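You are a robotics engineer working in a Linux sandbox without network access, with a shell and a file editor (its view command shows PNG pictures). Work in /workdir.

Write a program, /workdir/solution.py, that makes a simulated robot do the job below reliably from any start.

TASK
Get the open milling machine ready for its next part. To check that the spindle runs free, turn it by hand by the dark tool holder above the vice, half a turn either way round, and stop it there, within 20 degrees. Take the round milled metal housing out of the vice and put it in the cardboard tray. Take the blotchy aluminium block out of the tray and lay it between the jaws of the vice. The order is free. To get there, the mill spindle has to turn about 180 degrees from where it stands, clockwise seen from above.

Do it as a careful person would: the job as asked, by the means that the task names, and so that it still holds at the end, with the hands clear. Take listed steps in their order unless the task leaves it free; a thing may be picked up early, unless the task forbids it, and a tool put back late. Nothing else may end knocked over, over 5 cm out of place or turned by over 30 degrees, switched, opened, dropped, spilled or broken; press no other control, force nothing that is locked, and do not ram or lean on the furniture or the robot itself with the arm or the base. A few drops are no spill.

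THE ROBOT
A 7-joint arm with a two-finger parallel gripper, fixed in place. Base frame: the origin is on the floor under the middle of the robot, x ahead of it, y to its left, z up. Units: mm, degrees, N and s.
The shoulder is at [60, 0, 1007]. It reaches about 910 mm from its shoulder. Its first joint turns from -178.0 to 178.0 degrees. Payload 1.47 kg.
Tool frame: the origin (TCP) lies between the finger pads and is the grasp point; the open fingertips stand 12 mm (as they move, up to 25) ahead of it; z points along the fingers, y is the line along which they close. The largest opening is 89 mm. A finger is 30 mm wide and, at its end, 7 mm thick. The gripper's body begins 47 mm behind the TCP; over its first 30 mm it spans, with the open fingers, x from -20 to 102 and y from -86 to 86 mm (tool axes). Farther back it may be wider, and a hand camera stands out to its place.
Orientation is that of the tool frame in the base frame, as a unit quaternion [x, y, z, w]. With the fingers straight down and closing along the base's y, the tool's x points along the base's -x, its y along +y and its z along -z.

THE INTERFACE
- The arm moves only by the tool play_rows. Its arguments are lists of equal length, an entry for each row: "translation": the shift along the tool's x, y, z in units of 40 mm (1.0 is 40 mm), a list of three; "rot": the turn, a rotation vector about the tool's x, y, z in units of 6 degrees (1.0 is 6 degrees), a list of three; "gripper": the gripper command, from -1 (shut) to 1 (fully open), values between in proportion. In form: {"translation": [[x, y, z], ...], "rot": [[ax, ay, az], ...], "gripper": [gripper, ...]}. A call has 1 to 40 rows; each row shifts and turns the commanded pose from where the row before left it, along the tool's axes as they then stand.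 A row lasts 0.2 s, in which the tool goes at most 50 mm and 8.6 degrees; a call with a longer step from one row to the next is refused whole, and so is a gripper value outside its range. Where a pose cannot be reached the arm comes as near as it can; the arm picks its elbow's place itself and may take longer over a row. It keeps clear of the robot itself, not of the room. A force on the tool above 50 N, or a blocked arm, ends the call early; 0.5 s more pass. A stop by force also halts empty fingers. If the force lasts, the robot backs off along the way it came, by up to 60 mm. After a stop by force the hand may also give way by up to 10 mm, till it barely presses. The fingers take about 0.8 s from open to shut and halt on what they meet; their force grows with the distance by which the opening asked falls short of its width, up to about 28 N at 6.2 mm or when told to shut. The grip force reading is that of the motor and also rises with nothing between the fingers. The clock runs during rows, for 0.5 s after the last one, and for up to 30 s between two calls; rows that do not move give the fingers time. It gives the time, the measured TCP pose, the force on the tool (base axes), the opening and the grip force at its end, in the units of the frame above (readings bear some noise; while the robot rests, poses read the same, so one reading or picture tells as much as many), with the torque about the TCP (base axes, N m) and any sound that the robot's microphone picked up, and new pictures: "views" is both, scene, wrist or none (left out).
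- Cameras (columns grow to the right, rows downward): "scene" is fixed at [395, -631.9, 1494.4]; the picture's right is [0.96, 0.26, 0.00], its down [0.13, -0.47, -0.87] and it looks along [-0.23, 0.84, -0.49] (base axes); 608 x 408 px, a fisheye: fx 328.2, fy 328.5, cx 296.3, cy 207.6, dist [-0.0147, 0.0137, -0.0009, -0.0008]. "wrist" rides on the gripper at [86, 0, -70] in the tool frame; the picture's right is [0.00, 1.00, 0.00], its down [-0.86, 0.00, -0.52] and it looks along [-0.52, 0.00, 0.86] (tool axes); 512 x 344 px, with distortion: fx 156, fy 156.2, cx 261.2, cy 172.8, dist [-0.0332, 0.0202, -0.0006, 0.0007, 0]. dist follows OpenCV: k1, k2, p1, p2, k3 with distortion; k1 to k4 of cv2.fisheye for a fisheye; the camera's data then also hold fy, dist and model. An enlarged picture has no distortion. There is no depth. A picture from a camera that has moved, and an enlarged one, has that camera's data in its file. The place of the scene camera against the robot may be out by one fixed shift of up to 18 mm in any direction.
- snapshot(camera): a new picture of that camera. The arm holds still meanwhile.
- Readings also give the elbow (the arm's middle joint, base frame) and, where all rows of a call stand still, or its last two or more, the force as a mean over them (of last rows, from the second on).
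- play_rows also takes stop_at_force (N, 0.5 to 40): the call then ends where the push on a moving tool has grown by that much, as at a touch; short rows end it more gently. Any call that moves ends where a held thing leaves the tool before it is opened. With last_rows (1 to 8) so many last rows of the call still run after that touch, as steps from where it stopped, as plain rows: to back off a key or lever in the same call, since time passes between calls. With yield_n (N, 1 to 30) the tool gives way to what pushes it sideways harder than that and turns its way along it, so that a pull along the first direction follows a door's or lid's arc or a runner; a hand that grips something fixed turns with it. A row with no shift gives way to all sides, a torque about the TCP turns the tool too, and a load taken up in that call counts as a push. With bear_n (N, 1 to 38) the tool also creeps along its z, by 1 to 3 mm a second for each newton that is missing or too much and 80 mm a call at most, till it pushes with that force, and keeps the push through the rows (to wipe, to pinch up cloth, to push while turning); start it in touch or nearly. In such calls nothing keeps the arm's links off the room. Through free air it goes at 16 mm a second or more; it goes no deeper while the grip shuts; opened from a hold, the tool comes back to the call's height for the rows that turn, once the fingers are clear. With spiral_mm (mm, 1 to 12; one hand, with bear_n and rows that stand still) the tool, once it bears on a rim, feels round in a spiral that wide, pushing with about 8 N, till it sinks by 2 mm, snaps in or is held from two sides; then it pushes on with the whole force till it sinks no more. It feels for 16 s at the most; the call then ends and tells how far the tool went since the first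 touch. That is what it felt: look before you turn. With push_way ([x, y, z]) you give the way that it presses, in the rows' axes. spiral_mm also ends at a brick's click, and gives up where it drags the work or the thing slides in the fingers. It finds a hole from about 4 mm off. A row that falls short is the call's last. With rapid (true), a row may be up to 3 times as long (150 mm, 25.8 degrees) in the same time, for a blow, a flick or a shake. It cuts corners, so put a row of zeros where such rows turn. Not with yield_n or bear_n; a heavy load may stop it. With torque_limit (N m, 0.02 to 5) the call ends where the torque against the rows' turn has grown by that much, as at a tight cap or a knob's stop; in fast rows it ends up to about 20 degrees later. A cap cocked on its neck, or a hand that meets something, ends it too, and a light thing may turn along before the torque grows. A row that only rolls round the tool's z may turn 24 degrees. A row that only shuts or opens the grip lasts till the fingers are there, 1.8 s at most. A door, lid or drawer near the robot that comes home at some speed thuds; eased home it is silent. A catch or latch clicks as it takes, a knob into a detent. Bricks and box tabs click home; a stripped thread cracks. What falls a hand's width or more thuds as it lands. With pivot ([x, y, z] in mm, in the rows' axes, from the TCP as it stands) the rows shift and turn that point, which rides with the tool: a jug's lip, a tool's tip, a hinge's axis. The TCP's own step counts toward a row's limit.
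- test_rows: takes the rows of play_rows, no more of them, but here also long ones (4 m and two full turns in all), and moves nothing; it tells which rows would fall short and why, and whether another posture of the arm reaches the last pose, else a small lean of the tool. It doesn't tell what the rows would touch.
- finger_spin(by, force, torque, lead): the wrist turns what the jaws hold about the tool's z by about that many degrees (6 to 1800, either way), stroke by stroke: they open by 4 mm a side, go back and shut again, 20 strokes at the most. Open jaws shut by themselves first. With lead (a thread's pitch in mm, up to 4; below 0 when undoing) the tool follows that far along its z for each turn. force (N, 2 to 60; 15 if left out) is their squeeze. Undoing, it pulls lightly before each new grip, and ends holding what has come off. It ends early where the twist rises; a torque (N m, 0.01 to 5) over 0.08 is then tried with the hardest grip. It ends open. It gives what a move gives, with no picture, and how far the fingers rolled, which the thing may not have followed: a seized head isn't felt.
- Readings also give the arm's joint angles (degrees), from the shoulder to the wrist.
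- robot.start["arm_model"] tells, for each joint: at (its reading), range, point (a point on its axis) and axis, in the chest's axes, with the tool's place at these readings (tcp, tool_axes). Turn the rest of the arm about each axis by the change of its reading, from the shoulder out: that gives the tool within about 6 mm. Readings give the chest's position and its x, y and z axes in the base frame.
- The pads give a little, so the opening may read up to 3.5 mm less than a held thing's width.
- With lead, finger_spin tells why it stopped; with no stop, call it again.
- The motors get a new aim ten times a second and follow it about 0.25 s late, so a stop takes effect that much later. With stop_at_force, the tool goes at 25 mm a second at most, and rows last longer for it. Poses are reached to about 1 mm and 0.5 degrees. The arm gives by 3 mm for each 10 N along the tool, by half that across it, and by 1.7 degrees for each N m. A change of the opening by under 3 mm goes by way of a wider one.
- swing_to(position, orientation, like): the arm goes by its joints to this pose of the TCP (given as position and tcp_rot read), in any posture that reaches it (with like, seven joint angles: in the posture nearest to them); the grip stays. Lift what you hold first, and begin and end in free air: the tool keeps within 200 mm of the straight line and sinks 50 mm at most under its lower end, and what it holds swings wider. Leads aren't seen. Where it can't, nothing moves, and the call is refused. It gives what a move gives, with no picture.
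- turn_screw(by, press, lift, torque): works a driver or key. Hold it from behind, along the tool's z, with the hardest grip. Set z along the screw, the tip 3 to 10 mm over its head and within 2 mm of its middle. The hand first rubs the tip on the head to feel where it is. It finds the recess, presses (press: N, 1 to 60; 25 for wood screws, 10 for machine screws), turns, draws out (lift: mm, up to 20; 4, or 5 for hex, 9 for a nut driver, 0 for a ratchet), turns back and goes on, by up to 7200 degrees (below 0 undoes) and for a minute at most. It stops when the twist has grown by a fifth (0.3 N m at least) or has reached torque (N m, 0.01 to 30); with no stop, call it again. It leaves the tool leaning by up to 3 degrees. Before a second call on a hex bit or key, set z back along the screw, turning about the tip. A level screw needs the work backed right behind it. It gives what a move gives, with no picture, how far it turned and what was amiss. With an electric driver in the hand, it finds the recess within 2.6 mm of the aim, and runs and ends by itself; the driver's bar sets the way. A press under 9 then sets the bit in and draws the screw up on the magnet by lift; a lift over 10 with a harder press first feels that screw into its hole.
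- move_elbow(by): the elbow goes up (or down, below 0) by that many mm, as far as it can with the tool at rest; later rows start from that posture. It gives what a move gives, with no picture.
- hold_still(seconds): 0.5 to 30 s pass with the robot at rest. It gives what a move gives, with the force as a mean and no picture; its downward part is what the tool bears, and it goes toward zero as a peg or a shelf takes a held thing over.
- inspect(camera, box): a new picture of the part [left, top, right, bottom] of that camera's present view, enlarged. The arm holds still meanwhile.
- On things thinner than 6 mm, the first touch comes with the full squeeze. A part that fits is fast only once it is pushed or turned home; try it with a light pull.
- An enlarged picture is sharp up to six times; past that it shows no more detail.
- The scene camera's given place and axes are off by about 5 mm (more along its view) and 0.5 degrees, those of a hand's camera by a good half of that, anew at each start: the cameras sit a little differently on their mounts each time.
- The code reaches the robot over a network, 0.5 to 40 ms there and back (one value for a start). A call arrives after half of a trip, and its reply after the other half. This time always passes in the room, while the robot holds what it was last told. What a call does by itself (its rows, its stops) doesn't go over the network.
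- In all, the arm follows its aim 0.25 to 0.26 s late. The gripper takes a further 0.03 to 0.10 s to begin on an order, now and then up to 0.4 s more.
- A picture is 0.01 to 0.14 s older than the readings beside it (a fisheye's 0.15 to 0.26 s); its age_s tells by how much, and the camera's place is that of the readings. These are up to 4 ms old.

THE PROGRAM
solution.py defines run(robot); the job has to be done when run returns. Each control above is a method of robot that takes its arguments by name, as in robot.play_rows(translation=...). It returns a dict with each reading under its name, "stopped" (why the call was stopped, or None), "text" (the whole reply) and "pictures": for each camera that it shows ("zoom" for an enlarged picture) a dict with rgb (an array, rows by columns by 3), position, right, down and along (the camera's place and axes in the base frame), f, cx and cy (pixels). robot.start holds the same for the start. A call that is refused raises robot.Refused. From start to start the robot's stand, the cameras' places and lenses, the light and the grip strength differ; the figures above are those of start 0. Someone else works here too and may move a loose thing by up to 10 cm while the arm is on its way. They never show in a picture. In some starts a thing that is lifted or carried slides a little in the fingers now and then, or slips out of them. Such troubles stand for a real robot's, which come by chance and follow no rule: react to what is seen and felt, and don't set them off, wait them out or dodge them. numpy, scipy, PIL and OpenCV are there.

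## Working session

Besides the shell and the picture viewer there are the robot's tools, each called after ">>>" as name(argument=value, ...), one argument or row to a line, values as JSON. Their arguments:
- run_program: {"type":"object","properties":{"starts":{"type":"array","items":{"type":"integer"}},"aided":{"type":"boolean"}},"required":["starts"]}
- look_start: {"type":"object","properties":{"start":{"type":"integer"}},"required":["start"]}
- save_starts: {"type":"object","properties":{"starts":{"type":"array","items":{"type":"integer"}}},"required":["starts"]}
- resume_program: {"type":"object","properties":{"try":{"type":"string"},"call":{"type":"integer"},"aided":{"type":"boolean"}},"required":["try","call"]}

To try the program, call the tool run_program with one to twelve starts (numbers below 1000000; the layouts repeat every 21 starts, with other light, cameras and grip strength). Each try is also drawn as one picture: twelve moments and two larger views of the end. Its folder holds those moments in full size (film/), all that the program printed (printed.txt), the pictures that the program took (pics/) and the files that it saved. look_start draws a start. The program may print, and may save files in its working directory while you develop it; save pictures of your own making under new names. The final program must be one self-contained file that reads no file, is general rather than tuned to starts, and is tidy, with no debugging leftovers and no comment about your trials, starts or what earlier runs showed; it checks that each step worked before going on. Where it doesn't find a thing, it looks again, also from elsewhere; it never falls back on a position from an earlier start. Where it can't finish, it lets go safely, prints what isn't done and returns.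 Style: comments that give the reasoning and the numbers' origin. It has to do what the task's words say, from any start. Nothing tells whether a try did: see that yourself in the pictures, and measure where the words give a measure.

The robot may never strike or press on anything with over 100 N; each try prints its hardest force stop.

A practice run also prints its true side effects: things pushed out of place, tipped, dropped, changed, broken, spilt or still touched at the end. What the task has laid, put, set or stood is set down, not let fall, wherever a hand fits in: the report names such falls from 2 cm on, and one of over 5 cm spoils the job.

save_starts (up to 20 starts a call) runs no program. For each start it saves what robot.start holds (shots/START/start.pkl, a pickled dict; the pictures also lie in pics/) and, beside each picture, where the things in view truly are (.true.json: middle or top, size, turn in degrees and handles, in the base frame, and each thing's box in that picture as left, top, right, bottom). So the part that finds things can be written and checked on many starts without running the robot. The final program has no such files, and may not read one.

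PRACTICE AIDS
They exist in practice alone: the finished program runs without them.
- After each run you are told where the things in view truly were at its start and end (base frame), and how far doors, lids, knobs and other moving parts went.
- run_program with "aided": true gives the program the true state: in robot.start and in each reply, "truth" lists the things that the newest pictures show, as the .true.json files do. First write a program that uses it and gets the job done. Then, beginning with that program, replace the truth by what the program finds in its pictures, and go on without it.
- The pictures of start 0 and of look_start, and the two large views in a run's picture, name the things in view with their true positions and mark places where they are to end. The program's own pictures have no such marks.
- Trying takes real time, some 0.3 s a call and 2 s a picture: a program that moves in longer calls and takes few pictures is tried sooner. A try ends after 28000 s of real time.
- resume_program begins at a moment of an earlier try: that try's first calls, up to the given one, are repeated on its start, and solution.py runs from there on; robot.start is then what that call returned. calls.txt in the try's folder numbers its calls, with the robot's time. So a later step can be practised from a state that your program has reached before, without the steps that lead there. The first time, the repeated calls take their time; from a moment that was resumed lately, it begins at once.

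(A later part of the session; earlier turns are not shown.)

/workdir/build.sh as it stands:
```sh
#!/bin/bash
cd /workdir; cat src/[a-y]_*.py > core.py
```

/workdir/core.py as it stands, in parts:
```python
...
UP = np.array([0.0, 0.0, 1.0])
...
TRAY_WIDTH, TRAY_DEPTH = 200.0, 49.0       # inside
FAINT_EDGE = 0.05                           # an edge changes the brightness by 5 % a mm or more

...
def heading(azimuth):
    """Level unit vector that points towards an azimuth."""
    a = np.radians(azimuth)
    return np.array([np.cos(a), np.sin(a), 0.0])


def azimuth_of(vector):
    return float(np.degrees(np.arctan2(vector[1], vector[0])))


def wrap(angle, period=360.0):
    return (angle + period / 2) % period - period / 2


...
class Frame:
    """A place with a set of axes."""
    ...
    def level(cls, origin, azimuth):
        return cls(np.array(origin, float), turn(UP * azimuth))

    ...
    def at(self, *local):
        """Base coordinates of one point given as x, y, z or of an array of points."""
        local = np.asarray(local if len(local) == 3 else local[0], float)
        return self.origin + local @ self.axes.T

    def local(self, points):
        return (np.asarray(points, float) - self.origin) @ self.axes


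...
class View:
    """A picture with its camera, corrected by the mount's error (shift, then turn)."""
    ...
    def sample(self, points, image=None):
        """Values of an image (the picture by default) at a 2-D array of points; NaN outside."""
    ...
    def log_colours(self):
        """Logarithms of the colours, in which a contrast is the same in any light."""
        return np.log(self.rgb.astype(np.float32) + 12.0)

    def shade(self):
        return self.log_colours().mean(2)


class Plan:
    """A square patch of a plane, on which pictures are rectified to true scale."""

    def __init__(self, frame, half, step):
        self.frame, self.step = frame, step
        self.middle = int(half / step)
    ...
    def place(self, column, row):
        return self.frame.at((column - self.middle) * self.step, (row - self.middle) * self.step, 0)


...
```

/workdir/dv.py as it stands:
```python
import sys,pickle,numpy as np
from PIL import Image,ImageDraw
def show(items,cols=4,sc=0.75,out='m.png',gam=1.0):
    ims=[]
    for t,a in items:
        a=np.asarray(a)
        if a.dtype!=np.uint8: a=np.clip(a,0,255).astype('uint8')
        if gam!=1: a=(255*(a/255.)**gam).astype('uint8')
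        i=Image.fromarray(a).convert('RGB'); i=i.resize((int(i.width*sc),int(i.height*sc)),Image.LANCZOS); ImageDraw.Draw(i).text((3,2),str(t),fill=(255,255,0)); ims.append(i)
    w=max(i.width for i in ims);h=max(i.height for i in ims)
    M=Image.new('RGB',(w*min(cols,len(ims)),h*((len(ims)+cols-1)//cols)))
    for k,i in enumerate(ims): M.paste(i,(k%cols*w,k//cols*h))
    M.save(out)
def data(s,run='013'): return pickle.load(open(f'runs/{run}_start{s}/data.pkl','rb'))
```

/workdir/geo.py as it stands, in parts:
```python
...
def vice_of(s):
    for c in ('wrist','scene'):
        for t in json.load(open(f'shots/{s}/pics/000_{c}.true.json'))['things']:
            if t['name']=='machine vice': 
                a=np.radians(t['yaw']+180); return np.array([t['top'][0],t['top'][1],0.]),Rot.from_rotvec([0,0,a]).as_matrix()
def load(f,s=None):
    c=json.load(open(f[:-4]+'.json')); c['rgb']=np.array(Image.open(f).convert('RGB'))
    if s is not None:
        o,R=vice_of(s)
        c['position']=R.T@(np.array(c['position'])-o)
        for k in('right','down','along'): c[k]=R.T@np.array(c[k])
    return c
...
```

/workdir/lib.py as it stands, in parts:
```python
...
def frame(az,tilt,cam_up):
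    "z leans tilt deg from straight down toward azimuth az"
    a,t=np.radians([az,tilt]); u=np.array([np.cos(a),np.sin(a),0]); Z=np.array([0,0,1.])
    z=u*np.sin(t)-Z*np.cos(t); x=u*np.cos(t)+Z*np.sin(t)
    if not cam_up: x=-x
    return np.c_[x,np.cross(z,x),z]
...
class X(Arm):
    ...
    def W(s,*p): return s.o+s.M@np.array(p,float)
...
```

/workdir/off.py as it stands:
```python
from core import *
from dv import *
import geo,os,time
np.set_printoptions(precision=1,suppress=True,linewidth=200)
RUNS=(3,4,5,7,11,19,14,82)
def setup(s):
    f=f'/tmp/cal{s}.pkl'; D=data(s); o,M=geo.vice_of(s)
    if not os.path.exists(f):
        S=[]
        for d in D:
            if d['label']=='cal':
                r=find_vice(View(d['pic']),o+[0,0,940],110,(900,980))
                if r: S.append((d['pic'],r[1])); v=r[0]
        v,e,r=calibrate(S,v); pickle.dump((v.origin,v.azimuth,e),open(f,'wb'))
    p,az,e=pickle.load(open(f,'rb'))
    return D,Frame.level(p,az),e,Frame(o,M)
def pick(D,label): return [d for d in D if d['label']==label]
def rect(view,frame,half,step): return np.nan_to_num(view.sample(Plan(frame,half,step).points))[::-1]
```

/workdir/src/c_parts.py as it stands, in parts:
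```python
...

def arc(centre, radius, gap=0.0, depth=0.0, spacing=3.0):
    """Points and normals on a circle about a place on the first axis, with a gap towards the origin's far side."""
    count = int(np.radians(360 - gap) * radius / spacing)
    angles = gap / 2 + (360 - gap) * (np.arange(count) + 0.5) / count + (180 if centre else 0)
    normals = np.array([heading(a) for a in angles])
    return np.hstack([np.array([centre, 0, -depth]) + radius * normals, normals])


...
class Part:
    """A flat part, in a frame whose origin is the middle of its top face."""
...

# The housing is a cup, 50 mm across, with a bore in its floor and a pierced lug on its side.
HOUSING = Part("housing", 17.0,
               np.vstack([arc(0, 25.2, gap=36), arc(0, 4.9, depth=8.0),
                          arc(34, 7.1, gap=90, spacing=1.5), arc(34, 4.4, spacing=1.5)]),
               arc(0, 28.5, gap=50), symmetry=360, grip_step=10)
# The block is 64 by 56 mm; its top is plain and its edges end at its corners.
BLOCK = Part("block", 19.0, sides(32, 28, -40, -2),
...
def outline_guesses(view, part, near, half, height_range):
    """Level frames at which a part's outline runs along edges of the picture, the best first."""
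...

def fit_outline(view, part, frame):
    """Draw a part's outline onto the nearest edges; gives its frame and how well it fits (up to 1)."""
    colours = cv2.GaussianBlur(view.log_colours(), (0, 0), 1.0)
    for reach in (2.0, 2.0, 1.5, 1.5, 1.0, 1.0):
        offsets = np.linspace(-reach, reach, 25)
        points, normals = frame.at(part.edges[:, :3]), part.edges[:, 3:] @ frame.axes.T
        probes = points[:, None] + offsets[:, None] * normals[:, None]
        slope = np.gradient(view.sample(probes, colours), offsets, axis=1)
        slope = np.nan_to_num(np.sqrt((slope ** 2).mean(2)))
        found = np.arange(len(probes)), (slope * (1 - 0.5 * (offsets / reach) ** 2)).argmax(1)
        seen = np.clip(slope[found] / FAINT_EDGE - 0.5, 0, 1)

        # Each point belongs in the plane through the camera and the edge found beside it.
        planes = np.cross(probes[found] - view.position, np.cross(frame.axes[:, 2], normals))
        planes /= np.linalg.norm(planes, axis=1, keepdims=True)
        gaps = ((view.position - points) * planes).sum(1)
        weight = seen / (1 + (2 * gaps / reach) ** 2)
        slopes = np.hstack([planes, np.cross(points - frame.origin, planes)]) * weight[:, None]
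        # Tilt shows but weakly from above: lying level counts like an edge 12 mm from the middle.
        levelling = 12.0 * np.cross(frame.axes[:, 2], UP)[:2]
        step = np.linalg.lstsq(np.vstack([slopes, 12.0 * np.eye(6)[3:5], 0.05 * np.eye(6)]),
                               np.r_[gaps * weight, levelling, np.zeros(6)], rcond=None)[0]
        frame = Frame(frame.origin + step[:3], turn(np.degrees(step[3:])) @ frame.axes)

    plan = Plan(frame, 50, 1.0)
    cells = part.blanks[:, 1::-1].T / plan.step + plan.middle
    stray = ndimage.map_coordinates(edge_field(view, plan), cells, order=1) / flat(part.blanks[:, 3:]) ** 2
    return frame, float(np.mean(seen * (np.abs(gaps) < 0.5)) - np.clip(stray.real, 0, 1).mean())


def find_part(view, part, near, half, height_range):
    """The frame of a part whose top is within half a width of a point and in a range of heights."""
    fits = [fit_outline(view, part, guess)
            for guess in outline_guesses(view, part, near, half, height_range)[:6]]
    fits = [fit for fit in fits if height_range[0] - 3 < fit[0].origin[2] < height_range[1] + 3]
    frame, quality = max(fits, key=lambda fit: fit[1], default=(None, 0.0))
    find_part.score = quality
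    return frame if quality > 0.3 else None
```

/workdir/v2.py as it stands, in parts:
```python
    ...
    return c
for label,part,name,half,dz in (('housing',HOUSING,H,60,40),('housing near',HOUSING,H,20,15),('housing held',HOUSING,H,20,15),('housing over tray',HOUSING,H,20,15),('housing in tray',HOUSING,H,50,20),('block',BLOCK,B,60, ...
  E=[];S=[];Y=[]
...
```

View /workdir/m.png

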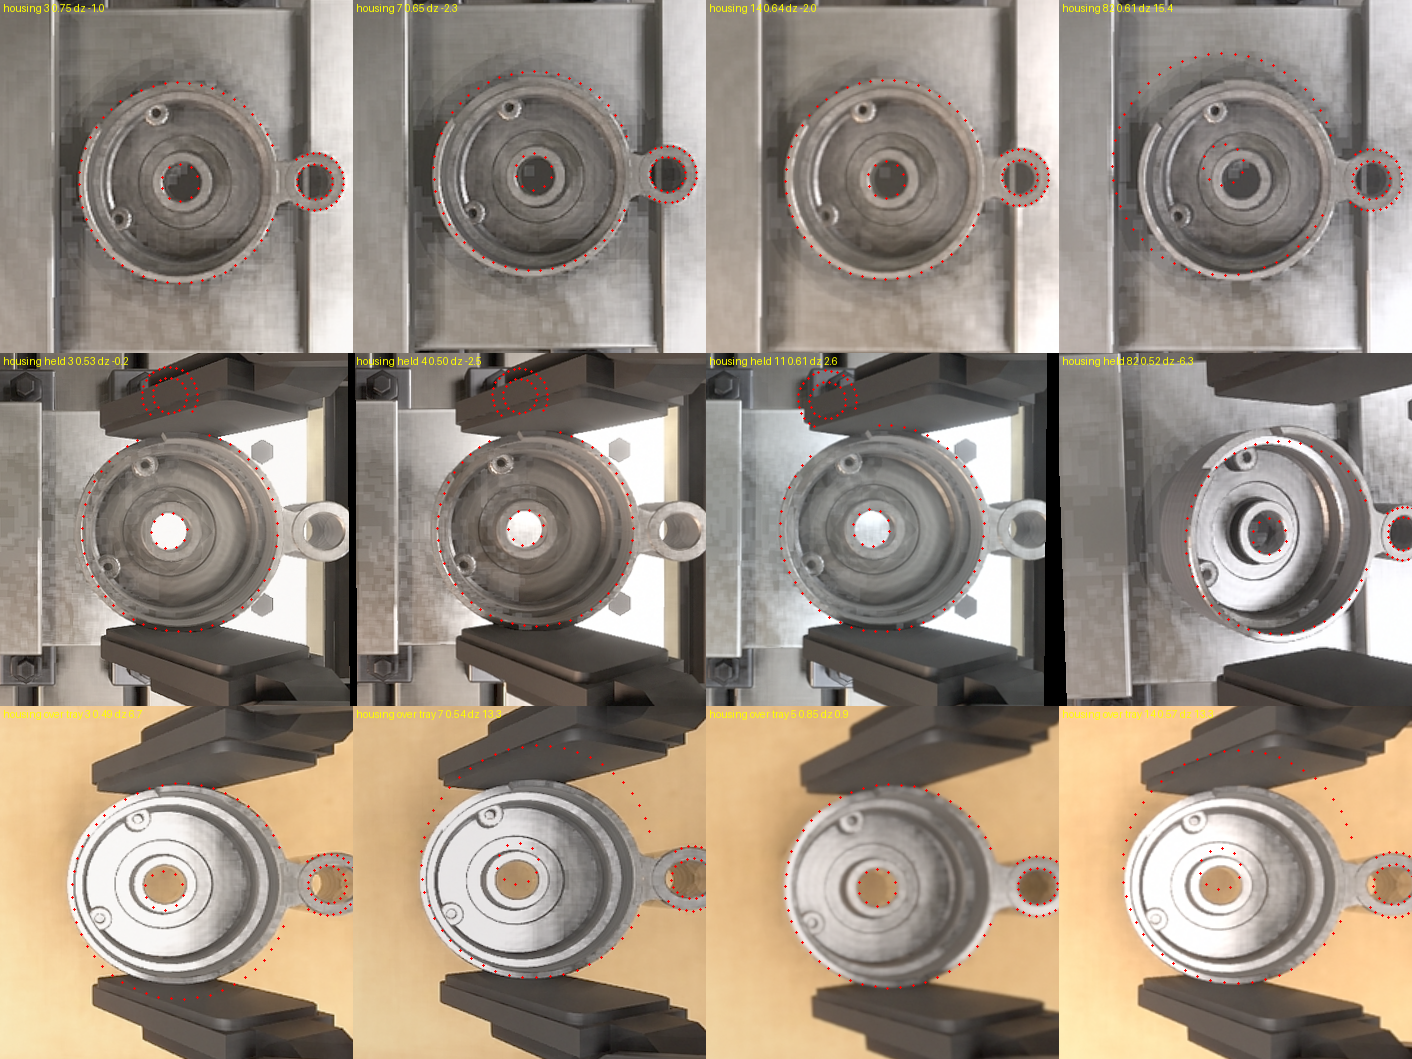

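```bash
cd /workdir && grep -h "housing" runs/013_start3/log.txt runs/013_start7/log.txt | grep " T " | cut -c1-140; python3 - <<'EOF'
p='/workdir/src/c_parts.py'; s=open(p).read()
s=s.replace('''# The housing is a cup, 50 mm across, with a bore in its floor and a pierced lug on its side.
HOUSING = Part("housing", 17.0,
               np.vstack([arc(0, 25.2, gap=36), arc(0, 4.9, depth=8.0),
                          arc(34, 7.1, gap=90, spacing=1.5), arc(34, 4.4, spacing=1.5)]),
               arc(0, 28.5, gap=50), symmetry=360, grip_step=10)''','''# The housing is a cup, 50 mm across, with a bore in its floor and a pierced lug on its side.
# Inside it all edges run round the bore.
HOUSING = Part("housing", 17.0,
               np.vstack([arc(0, 25.2, gap=30), arc(0, 4.9, depth=8.0), arc(34, 7.1, gap=90), arc(34, 4.4)]),
               np.array([np.r_[r * heading(a), heading(a + 90)] for r in range(6, 25, 2) for a in range(r, 360, 20)]),
               symmetry=360, grip_step=10)''')
s=s.replace('''def arc(centre, radius, gap=0.0, depth=0.0, spacing=3.0):''','''def arc(centre, radius, gap=0.0, depth=0.0):''').replace("radius / spacing)","radius / 2.5)")
s=s.replace("def fit_outline(view, part, frame):","def fit_outline(view, part, frame, outermost):")
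s=s.replace("for reach in (2.0, 2.0, 1.5, 1.5, 1.0, 1.0):","for reach in (3.0, 2.5, 2.0, 1.5, 1.2, 1.0, 1.0):")
s=s.replace('''        found = np.arange(len(probes)), (slope * (1 - 0.5 * (offsets / reach) ** 2)).argmax(1)
''','''        liking = slope * (1 - 0.5 * (offsets / reach) ** 2)
        if outermost and reach > 1.5:
            crests = slope == ndimage.maximum_filter1d(slope, 3, axis=1, mode="constant", cval=np.inf)
            clear = slope > np.maximum(FAINT_EDGE, 0.4 * slope.max(1, keepdims=True))
            liking = liking + crests * clear * 10 * (offsets + 2 * reach)
        found = np.arange(len(probes)), liking.argmax(1)
''')
s=s.replace('''    fits = [fit_outline(view, part, guess)
            for guess in outline_guesses(view, part, near, half, height_range)[:6]]''','''    # A rim has two edges close together, so each guess is also fitted to the outermost ones.
    fits = [fit_outline(view, part, guess, outermost) for outermost in (False, True)
            for guess in outline_guesses(view, part, near, half, height_range)[:5]]''')
s=s.replace('''    fits = [fit_outline(view, part, guess, outermost) for outermost in (False, True)
            for guess in outline_guesses(view, part, near, half, height_range)[:5]]''','''    fits = [fit_outline(view, part, guess, outermost)
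            for guess in outline_guesses(view, part, near, half, height_range)[:5] for outermost in (False, True)]''')
open(p,'w').write(s)
EOF
./build.sh; sed -i "s/('housing held',HOUSING,H,20,15),('housing over tray',HOUSING,H,20,15),//" v2.py; time python3 v2.py
```

```text
   T start housing [ -7.   0. 944.] -180 9 in hand [-106.  376.  438.] w 88.8 t 0.0
   T housing held housing [ -7.  -1. 996.] -180 9 in hand [-10.   1.  11.] w 50.9 t 81.9
   T carry housing [ -92. -127. 1002.] -200 9 in hand [-11.  -0.  11.] w 50.9 t 83.3
   T carry housing [-284. -300. 1004.] 130 9 in hand [-11.  -0.  11.] w 50.9 t 85.4
   T carry housing [-499. -392. 1008.] 100 9 in hand [-10.   0.  11.] w 50.9 t 87.9
   T carry housing [-753. -397. 1023.] 90 9 in hand [-11.  -0.  11.] w 50.9 t 90.0
   T housing over tray housing [-750. -554.  906.] 90 18 in hand [-11.  -0.  11.] w 50.9 t 92.4
   T housing in tray housing [-750. -551.  871.] 90 0 in hand [-27.   0.  85.] w 69.8 t 97.3
   T start housing [ -7.   0. 944.] -180 9 in hand [-172.  315.  286.] w 88.8 t 0.0
   T housing gripped housing [ -7.   1. 944.] -180 9 in hand [-12.   0.  11.] w 50.9 t 86.5
   T housing held housing [ -8.  -1. 991.] -180 9 in hand [-12.   0.  11.] w 50.9 t 87.5
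   T carry housing [ -92. -126. 1002.] -199 9 in hand [-13.   1.  11.] w 50.9 t 88.9
   T carry housing [-288. -300. 1005.] 130 9 in hand [-14.   0.  11.] w 50.9 t 91.0
   T carry housing [-502. -392. 1007.] 101 9 in hand [-13.  -0.  11.] w 50.9 t 92.8
   T carry housing [-746. -391. 1023.] 90 9 in hand [-13.  -0.  11.] w 50.9 t 94.8
   T housing over tray housing [-752. -553.  906.] 90 18 in hand [-13.   0.  12.] w 50.9 t 96.7
   T housing in tray housing [-750. -549.  871.] 90 0 in hand [-26.  -1.  84.] w 70.0 t 101.3
housing mean [-1.  -0.6 -1.1] sd [0.4 0.7 0.6] score min 0.87
    11 [-0.2  0.3  1.2] 0.84 112
housing near mean [-0.2 -0.2  1. ] sd [0.4 0.7 0.3] score min 0.84
miss 19 miss 19 miss 82 miss 82 housing in tray mean [0.2 0.5 0.1] sd [0.5 0.9 0.8] score min 0.96
block mean [-0.1  0.1 -0.7] sd [0.5 0.9 1. ] score min 0.97
block near mean [ 0.2  0.2 -2.3] sd [0.6 0.9 0.5] score min 0.95
block held mean [-0.1  0.2 -1.2] sd [0.5 0.7 0.6] score min 0.87
miss 7 miss 7 block in vice mean [-0.2 -0.6 -0.9] sd [0.6 0.6 0.7] score min 0.90
neg block housing [0.63, 0.71, 0.64, 0.72, 0.73, 0.69, 0.71, 0.63]
neg block housing near [0.68, 0.71, 0.65, 0.71, 0.75, 0.67, 0.68, 0.64]
neg block cal [0.69, 0.67, 0.0, 0.67, 0.71, 0.71, 0.69, 0.65]
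neg block housing in tray [0.43, 0.37, 0.37, 0.57, 0.5, 0.26, 0.37, 0.32]
neg block far [0.0, 0.0, 0.5, 0.0, 0.0, 0.43, 0.0, 0.52]
neg housing block in vice [0.42, 0.45, 0.5, 0.44, 0.46, 0.52, 0.45, 0.53]
neg housing block over vice [0.53, 0.46, 0.51, 0.49, 0.48, 0.51, 0.51, 0.5]
neg housing block near [0.39, 0.39, 0.43, 0.5, 0.41, 0.4, 0.42, 0.41]
real	2m18.124s
user	2m2.503s
sys	0m13.676s
```

```bash
cd /workdir && cat > t14.py <<'EOF'
from off import *
def orange(rgb):
    L=np.log(cv2.GaussianBlur(rgb.astype(np.float32),(0,0),1.0)+12)
    w=L[...,0]-L[...,2]; g=L[...,1]-L[...,2]
    return w-np.median(w),g-np.median(g),np.median(w),np.median(g)
it=[]
for s in (5,7,19,3):
    D=data(s)
    for d in (D[0],pick(D,'carry')[3]):
        w,g,a,b=orange(d['pic']['rgb']); it+=[(s,d['pic']['rgb'])][:d is not D[0]]+[('%.2f %.2f'%(a,b),np.dstack([w*300,g*500,(g>0.22)*255.]))]
show(it,cols=3,sc=0.85)
EOF
python3 t14.py
```

```text
(no output)
```

View /workdir/m.png

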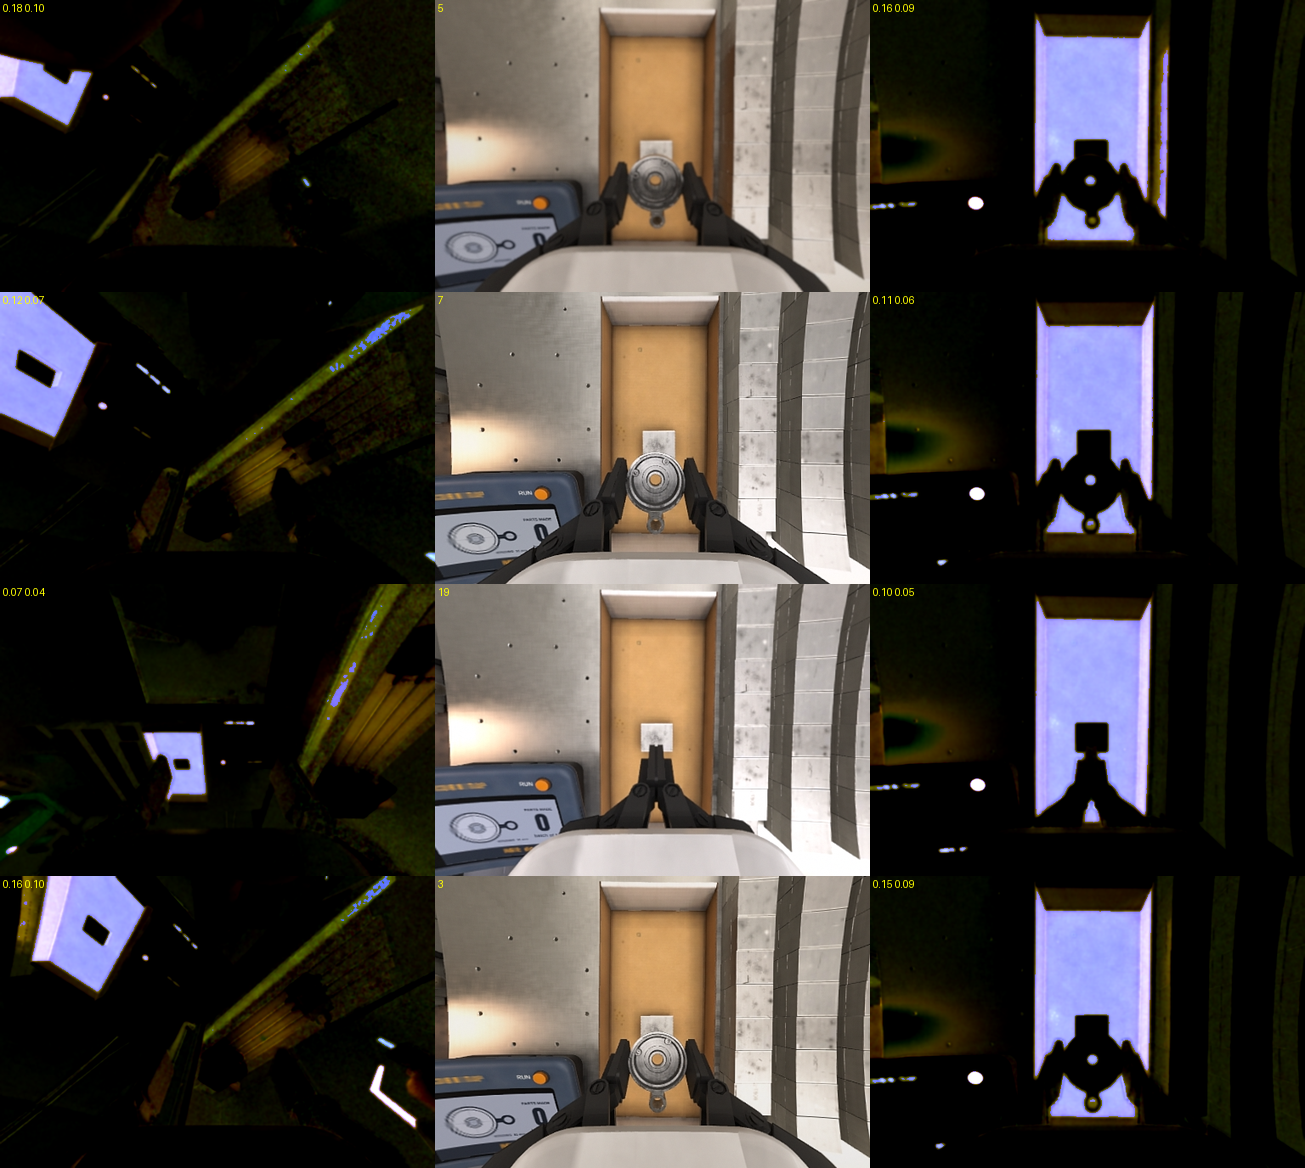

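```bash
cd /workdir && python3 - <<'EOF'
p='/workdir/src/a_head.py'; s=open(p).read()
s=s.replace('''    def shade(self):
        return self.log_colours().mean(2)
''','''    def shade(self):
        return self.log_colours().mean(2)

    def tints(self):
        """Log of red and of green over blue.  Most of the room is grey, so the median is the colour cast."""
        colours = cv2.GaussianBlur(self.log_colours(), (0, 0), 1.0)
        tints = colours[..., :2] - colours[..., 2:]
        return tints - np.median(tints, (0, 1))
''')
s=s.replace('''FAINT_EDGE =''','''CUTTER_RADIUS, FLUTES, FLUTE_LEAD = 5.0, 3, 54.4    # a 30 degree helix advances 54.4 mm a turn
NUT_RADIUS, NUT_HEIGHT = 20.0, 25.0         # the tool holder's lowest ring
FAINT_EDGE =''')
open(p,'w').write(s)
EOF
cat > src/d_other.py <<'EOF'


# ---------------------------------------------------------------- the tray

@dataclass
class Tray:
    frame: Frame            # origin in the middle of the floor, first axis along the tray
    length: float           # as far as it was seen


def cardboard(view, points):
    """Which of the points show the tray's orange-brown inside."""
    tints = np.nan_to_num(view.sample(points, view.tints()))
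    return (tints[..., 0] > 0.42) & (tints[..., 1] > 0.22)


def cardboard_patch(view, height):
    """The places on a level plane that the largest cardboard patch covers, or None."""
    plan = Plan(Frame.level([*view.position[:2], height], 0), 2.5 * (view.position[2] - height), 2.0)
    # Buttons, hoses and reflections of the same colour are narrower than 14 mm or small.
    labels, count = ndimage.label(ndimage.binary_opening(cardboard(view, plan.points), np.ones((7, 7))))
    areas = np.bincount(labels.ravel(), minlength=2)[1:] * plan.step ** 2
    return plan.points[labels == areas.argmax() + 1] if count and areas.max() > 8000 else None


def find_tray(view, height):
    """The tray in a view from above it, or None; its known width tells the height of its rim."""
    patch = cardboard_patch(view, height)
    if patch is None:
        return None
    centre, (length, width), azimuth = cv2.minAreaRect(patch[:, :2].astype(np.float32))
    if width > length:
        length, width, azimuth = width, length, azimuth + 90
    scale = TRAY_WIDTH / width
    if length < 1.3 * width or not 0.6 < scale < 1.6:
        return None
    rim = view.position + (np.array([*centre, height]) - view.position) * scale
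    return Tray(Frame.level(rim - UP * TRAY_DEPTH, azimuth), length * scale)


def free_spot(view, tray):
    """The place on the tray's middle line that lies farthest from whatever is in it, or None."""
    plan = Plan(tray.frame, tray.length / 2, 2.0)
    inside = (np.abs(tray.frame.local(plan.points)[..., 0]) < tray.length / 2 - 4)
    room = ndimage.distance_transform_edt(cardboard(view, plan.points) & inside)[plan.middle] * plan.step
    # 70 mm all round takes the housing's lug and the open fingers; more is no better than nearness.
    worth = np.minimum(room, 85) - 0.02 * np.linalg.norm(plan.points[plan.middle, :, :2], axis=1)
    return plan.points[plan.middle, worth.argmax()] if room[worth.argmax()] > 70 else None


# ---------------------------------------------------------------- the spindle

def sight_cutter(view, near):
    """Line of sight to where the golden cutter vanishes behind the tool holder, or None."""
    facing = heading(azimuth_of(near - view.position))
    plan = Plan(Frame(near, np.column_stack([np.cross(facing, UP), UP, -facing])), 90, 0.25)
    red, green = np.moveaxis(np.nan_to_num(view.sample(plan.points, view.tints())), -1, 0)
    labels, _ = ndimage.label((green > 0.3) & (red < 1.6 * green))     # the coolant nozzle is redder
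    for label, (rows, _) in enumerate(ndimage.find_objects(labels), 1):
        shank = labels[max(rows.stop - 48, 0):rows.stop - 12] == label      # 3 to 12 mm below the top
        width = shank.sum(1).mean() * plan.step if len(shank) else 0
        if (rows.stop - rows.start) * plan.step > 15 and 0.7 < width / (2 * CUTTER_RADIUS) < 1.4:
            column = np.nonzero(shank)[1].mean()
            top = np.nonzero(labels[:, int(column)] == label)[0].max()
            way = plan.place(column, top) - view.position
            return view.position, way / np.linalg.norm(way)
    return None


def nut_centre(sightings, near):
    """The middle of the tool holder's nut, on the upright line that the lines of sight meet."""
    across = np.array([heading(azimuth_of(way) + 90)[:2] for _, way in sightings])
    offsets = [(eye - near)[:2] @ normal for (eye, _), normal in zip(sightings, across)]
    # One view gives no distance; a weak pull towards the first guess stands in for it.
    axis = near[:2] + np.linalg.lstsq(np.vstack([across, 0.03 * np.eye(2)]), np.r_[offsets, 0, 0], rcond=None)[0]
    eye, way = sightings[-1]
    lower_edge = eye + way * (np.linalg.norm(axis - eye[:2]) - NUT_RADIUS) / np.linalg.norm(way[:2])
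    return np.array([*axis, lower_edge[2] + NUT_HEIGHT / 2])


def flute_wave(view, nut):
    """The flutes' stripes as a complex amplitude, whose phase turns FLUTES times as fast as the spindle."""
    around, down = np.meshgrid(np.arange(-45, 46, 3), np.arange(0, 2 * FLUTE_LEAD / FLUTES, 0.5))
    azimuths = np.radians(azimuth_of(view.position - nut) + around)
    points = nut + np.stack([CUTTER_RADIUS * np.cos(azimuths), CUTTER_RADIUS * np.sin(azimuths),
                             -NUT_HEIGHT / 2 - 6 - down], -1)
    shade = view.sample(points, view.shade())
    shade = np.nan_to_num(shade - np.nanmedian(shade, 0))
    return np.mean(shade * np.exp(1j * FLUTES * (azimuths + HAND * 2 * np.pi * down / FLUTE_LEAD)))
HAND=1
EOF
./build.sh; cat > v3.py <<'EOF'
from off import *
import core
for s in RUNS:
    D,v,e,T=setup(s); near=v.at(0,0,325)+[5,-4,10]
    S=[sight_cutter(View(d['pic'],e),near) for d in pick(D,'holder')+pick(D,'cutter')[:1]]
    S=[x for x in S if x]; n=nut_centre(S,near)
    print(s,len(S),T.local(n),[ '%.1f'%((T.origin-p)@heading(azimuth_of(w)+90)) for p,w in S],T.local(nut_centre(S[:2],T.at(0,0,1255))),end=' ')
    d=pick(D,'carry')[3]; V=View(d['pic'],e); t=find_tray(V,940); print('tray',T.local(t.frame.origin),round(wrap(t.frame.azimuth-T.azimuth,180),1),round(t.length),T.local(free_spot(V,t)))
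    for h in (1,-1):
        core.HAND=h; W=np.array([flute_wave(View(d['pic'],e),T.at(0,0,1255.5)) for d in pick(D,'cutter')])
        print('     ',h,np.round(abs(W),3).tolist(),np.degrees(np.unwrap(np.angle(W/W[0])))/3,[round(d['truth']['mill spindle']['now']) for d in pick(D,'cutter') if 'mill spindle' in d['truth']] if h<0 else '')
bad=[]
for s in sorted(int(x) for x in os.listdir('shots')):
    d=pickle.load(open(f'shots/{s}/start.pkl','rb')); o,M=geo.vice_of(s)
    P=cardboard_patch(View(d['pictures']['wrist']),940)
    l=None if P is None else M.T@(P.mean(0)-o)
    if l is None or np.hypot(l[0]+753,l[1]+452)>170: bad.append((s,l))
print(bad)
EOF
python3 v3.py; python3 -c "
from off import *
show([(s,d['pic']['rgb'][:,150:362]) for s in (3,5) for d in pick(data(s),'cutter')],cols=7,sc=0.9)"
```

```text
3 3 [   3.   -1. 1251.] ['0.9', '1.0', '1.3'] [  -0.8   -1.  1252.9] tray [-752.2 -505.   865. ] 89.5 263 [-752.5 -539.   865. ]
      1 [0.036, 0.022, 0.015, 0.014, 0.03, 0.025, 0.012] [ -0.   22.2  43.   96.2 123.4 142.9 157.1] 
      -1 [0.049, 0.032, 0.056, 0.061, 0.041, 0.035, 0.054] [   0.   -43.9  -75.6  -92.6 -119.8 -170.7 -198.1] [0, 30, 60, 89, 120, 150, 180]
4 3 [   3.2   -1.  1250.4] ['-0.0', '0.5', '1.2'] [   0.8   -0.4 1251.6] tray [-753.9 -506.7  864. ] 89.1 266 [-754.4 -538.7  864. ]
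      1 [0.038, 0.029, 0.017, 0.021, 0.042, 0.029, 0.014] [ -0.   24.2 -23.   -4.6  -5.7  19.4  -1.4] 
      -1 [0.034, 0.04, 0.075, 0.056, 0.037, 0.036, 0.065] [  -0.   -56.3  -91.9 -100.  -130.8 -175.8 -207.9] [0, 30, 60, 89, 120, 149, 179]
5 3 [   2.9    0.5 1250.2] ['-0.8', '-0.7', '-0.1'] [   0.5    0.7 1251.4] tray [-752.8 -504.6  862.2] -90.0 261 [-752.8 -538.6  862.2]
      1 [0.04, 0.034, 0.018, 0.025, 0.039, 0.026, 0.016] [-0.   5.   4.3  2.1  3.7  2.1 -1.8] 
      -1 [0.052, 0.037, 0.073, 0.082, 0.044, 0.034, 0.072] [  -0.   -46.2  -78.7 -102.7 -124.7 -169.7 -204.6] [0, 30, 60, 89, 120, 150, 179]
7 3 [  -0.9    0.2 1254.4] ['0.2', '-0.2', '-0.3'] [   3.1   -0.6 1250.3] tray [-751.4 -500.   864.3] 88.9 274 [-752.2 -540.   864.3]
      1 [0.031, 0.011, 0.031, 0.016, 0.029, 0.01, 0.015] [ -0.   -9.3 -35.1  -8.1   8.1  68.1  95.1] 
      -1 [0.034, 0.027, 0.056, 0.056, 0.035, 0.021, 0.056] [  -0.   -46.7  -79.   -96.8 -133.9 -183.9 -201.6] [0, 31, 60, 90, 120, 150, 180]
11 3 [   3.     0.3 1250.7] ['-0.8', '-0.5', '-0.1'] [   1.7    0.5 1252. ] tray [-751.9 -503.8  863.1] 89.4 266 [-752.3 -537.8  863.1]
      1 [0.023, 0.014, 0.001, 0.005, 0.023, 0.014, 0.005] [ -0.    2.9 -13.4 -20.5   5.5   6.4  49.6] 
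      -1 [0.038, 0.03, 0.055, 0.059, 0.038, 0.028, 0.051] [  -0.   -44.9  -77.3 -100.9 -125.1 -168.4 -201.7] [0, 30, 60, 90, 120, 150, 179]
19 3 [   1.1   -0.9 1251.5] ['0.4', '0.7', '1.0'] [   1.9   -1.1 1251.1] tray [-752.9 -466.6  863.4] 89.5 344 [-753.6 -540.6  863.4]
      1 [0.034, 0.028, 0.019, 0.016, 0.035, 0.034, 0.015] [ 0.   0.   1.4  6.1  0.8 -4.2  5.4] 
      -1 [0.044, 0.034, 0.049, 0.062, 0.052, 0.032, 0.051] [   0.   -34.6  -70.8  -94.8 -119.6 -157.2 -196.7] [0, 30, 60, 89, 119, 148, 178]
14 3 [   2.    -0.3 1251.5] ['0.0', '0.2', '0.5'] [   1.6   -0.2 1251.5] tray [-752.9 -505.8  863.1] 89.4 263 [-753.2 -539.8  863.1]
      1 [0.031, 0.027, 0.018, 0.012, 0.025, 0.031, 0.015] [-0.  10.7 18.2  3.3  5.7 14.7 31.2] 
      -1 [0.042, 0.038, 0.067, 0.058, 0.029, 0.041, 0.061] [   0.   -48.1  -66.6  -88.6 -120.7 -170.4 -187. ] [0, 30, 60, 89, 119, 149, 178]
82 3 [   2.    -0.6 1251.6] ['-0.1', '0.0', '0.8'] [   0.4   -0.1 1252.5] tray [-752.6 -463.   864.1] -90.0 348 [-752.6 -539.   864.1]
      1 [0.024, 0.021, 0.014, 0.011, 0.018, 0.022, 0.018] [ 0.  11.5  2.4 -1.5  4.  11.7  2.6] 
      -1 [0.043, 0.024, 0.046, 0.053, 0.041, 0.022, 0.047] [   0.   -44.5  -77.8  -98.  -120.1 -168.6 -204.5] [0, 30, 60, 89, 119, 148, 178]
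[]
```

View /workdir/m.png

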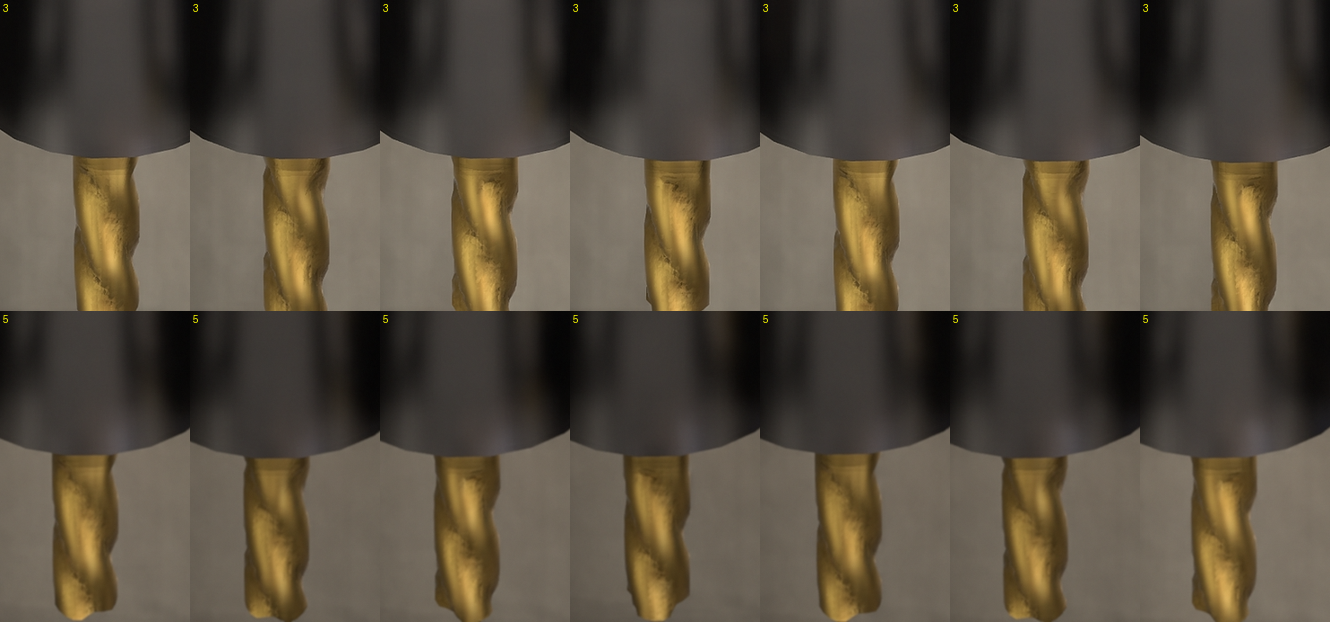

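```bash
cd /workdir && python3 - <<'EOF'
p='/workdir/src/d_other.py'; s=open(p).read()
a=s.index('def sight_cutter')
s=s[:a]+'''@dataclass
class CutterSighting:
    eye: np.ndarray
    way: np.ndarray         # towards where the cutter vanishes behind the tool holder
    turn: float             # counter-clockwise; it repeats with each flute


def sight_cutter(view, near):
    """The golden cutter, sought on an upright plane through a point, or None."""
    facing = heading(azimuth_of(near - view.position))
    plan = Plan(Frame(near, np.column_stack([np.cross(facing, UP), UP, -facing])), 90, 0.25)
    red, green = np.moveaxis(np.nan_to_num(view.sample(plan.points, view.tints())), -1, 0)
    labels, _ = ndimage.label((green > 0.3) & (red < 1.6 * green))     # the coolant nozzle is redder
    pitch = FLUTE_LEAD / FLUTES
    for label, (rows, _) in enumerate(ndimage.find_objects(labels), 1):
        if (rows.stop - rows.start) * plan.step < pitch + 3:
            continue
        # One pitch of the flutes, from 3 mm below the top: they make the middle line wiggle once.
        depths = np.arange(3, 3 + pitch, plan.step)
        piece = labels[rows.stop - 1 - np.round(depths / plan.step).astype(int)] == label
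        if not 0.7 < piece.sum(1).mean() * plan.step / (2 * CUTTER_RADIUS) < 1.4:
            continue
        middles = piece @ np.arange(piece.shape[1]) / piece.sum(1)
        wiggle = np.mean((middles - middles.mean()) * np.exp(-2j * np.pi * depths / pitch))
        top = np.nonzero(labels[:, int(middles.mean())] == label)[0].max()
        way = plan.place(middles.mean(), top) - view.position
        return CutterSighting(view.position, way / np.linalg.norm(way), np.degrees(np.angle(wiggle)) / FLUTES)
    return None


def nut_centre(sightings, near):
    """The middle of the tool holder's nut, on the upright line that the lines of sight meet."""
    across = np.array([heading(azimuth_of(sighting.way) + 90)[:2] for sighting in sightings])
    offsets = [(sighting.eye - near)[:2] @ normal for sighting, normal in zip(sightings, across)]
    # One view gives no distance; a weak pull towards the first guess stands in for it.
    axis = near[:2] + np.linalg.lstsq(np.vstack([across, 0.03 * np.eye(2)]), np.r_[offsets, 0, 0], rcond=None)[0]
    eye, way = sightings[-1].eye, sightings[-1].way
    lower_edge = eye + way * (np.linalg.norm(axis - eye[:2]) - NUT_RADIUS) / np.linalg.norm(way[:2])
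    return np.array([*axis, lower_edge[2] + NUT_HEIGHT / 2])
'''
open(p,'w').write(s)
EOF
./build.sh; cat > v3.py <<'EOF'
from off import *
for s in RUNS:
    D,v,e,T=setup(s); near=v.at(0,0,325)+[5,-4,10]
    S=[sight_cutter(View(d['pic'],e),near) for d in pick(D,'holder')+pick(D,'cutter')[:1]]
    S=[x for x in S if x]; n=nut_centre(S,near)
    print(s,len(S),T.local(n),[ '%.1f'%((T.origin-x.eye)@heading(azimuth_of(x.way)+90)) for x in S],[round(T.local(nut_centre([x],T.at(0,0,1255)))[2],1) for x in S],end=' ')
    W=[sight_cutter(View(d['pic'],e),T.at(0,0,1252.5)) for d in pick(D,'cutter')]
    print(wrap(np.diff([w.turn if w else np.nan for w in W]),120),wrap(np.diff([w.turn if w else np.nan for w in W]),120).sum().round())
EOF
python3 v3.py | sed 's/np.float64//g'
```

```text
3 3 [   0.6   -1.1 1252.7] ['1.1', '1.2', '1.2'] [(1252.5), (1252.6), (1253.1)] [-27.7 -39.1 -24.4 -29.4 -29.9 -35.5] -186.0
4 3 [   2.6   -0.9 1250.9] ['0.0', '0.5', '1.0'] [(1252.2), (1252.0), (1252.8)] [-27.8 -39.  -26.9 -31.8 -23.  -42.1] -191.0
5 3 [   1.9    0.4 1251. ] ['-0.7', '-0.6', '-0.2'] [(1251.5), (1251.5), (1252.5)] [-28.2 -36.  -23.3 -36.9 -26.7 -36.7] -188.0
7 3 [  -1.5    0.3 1254.7] ['0.2', '-0.3', '-0.5'] [(1252.5), (1251.8), (1253.5)] [  nan   nan -21.1   nan   nan   nan] nan
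11 2 [   4.2    0.1 1250.7] ['-0.7', '-0.4'] [(1252.6), (1252.8)] [nan nan nan nan nan nan] nan
19 3 [   0.7   -0.8 1251.8] ['0.4', '0.7', '0.9'] [(1252.2), (1252.0), (1252.3)] [-19.2 -44.5 -23.3 -27.9 -30.1 -40.2] -185.0
14 3 [   0.7   -0.3 1252.5] ['0.1', '0.3', '0.3'] [(1252.4), (1252.2), (1253.0)] [-25.8 -40.8 -20.5 -34.8 -25.3 -36.9] -184.0
82 3 [   1.6   -0.5 1252. ] ['-0.1', '0.0', '0.6'] [(1252.2), (1252.7), (1253.3)] [-32.7 -34.4 -26.  -27.6 -30.9 -33.2] -185.0
```

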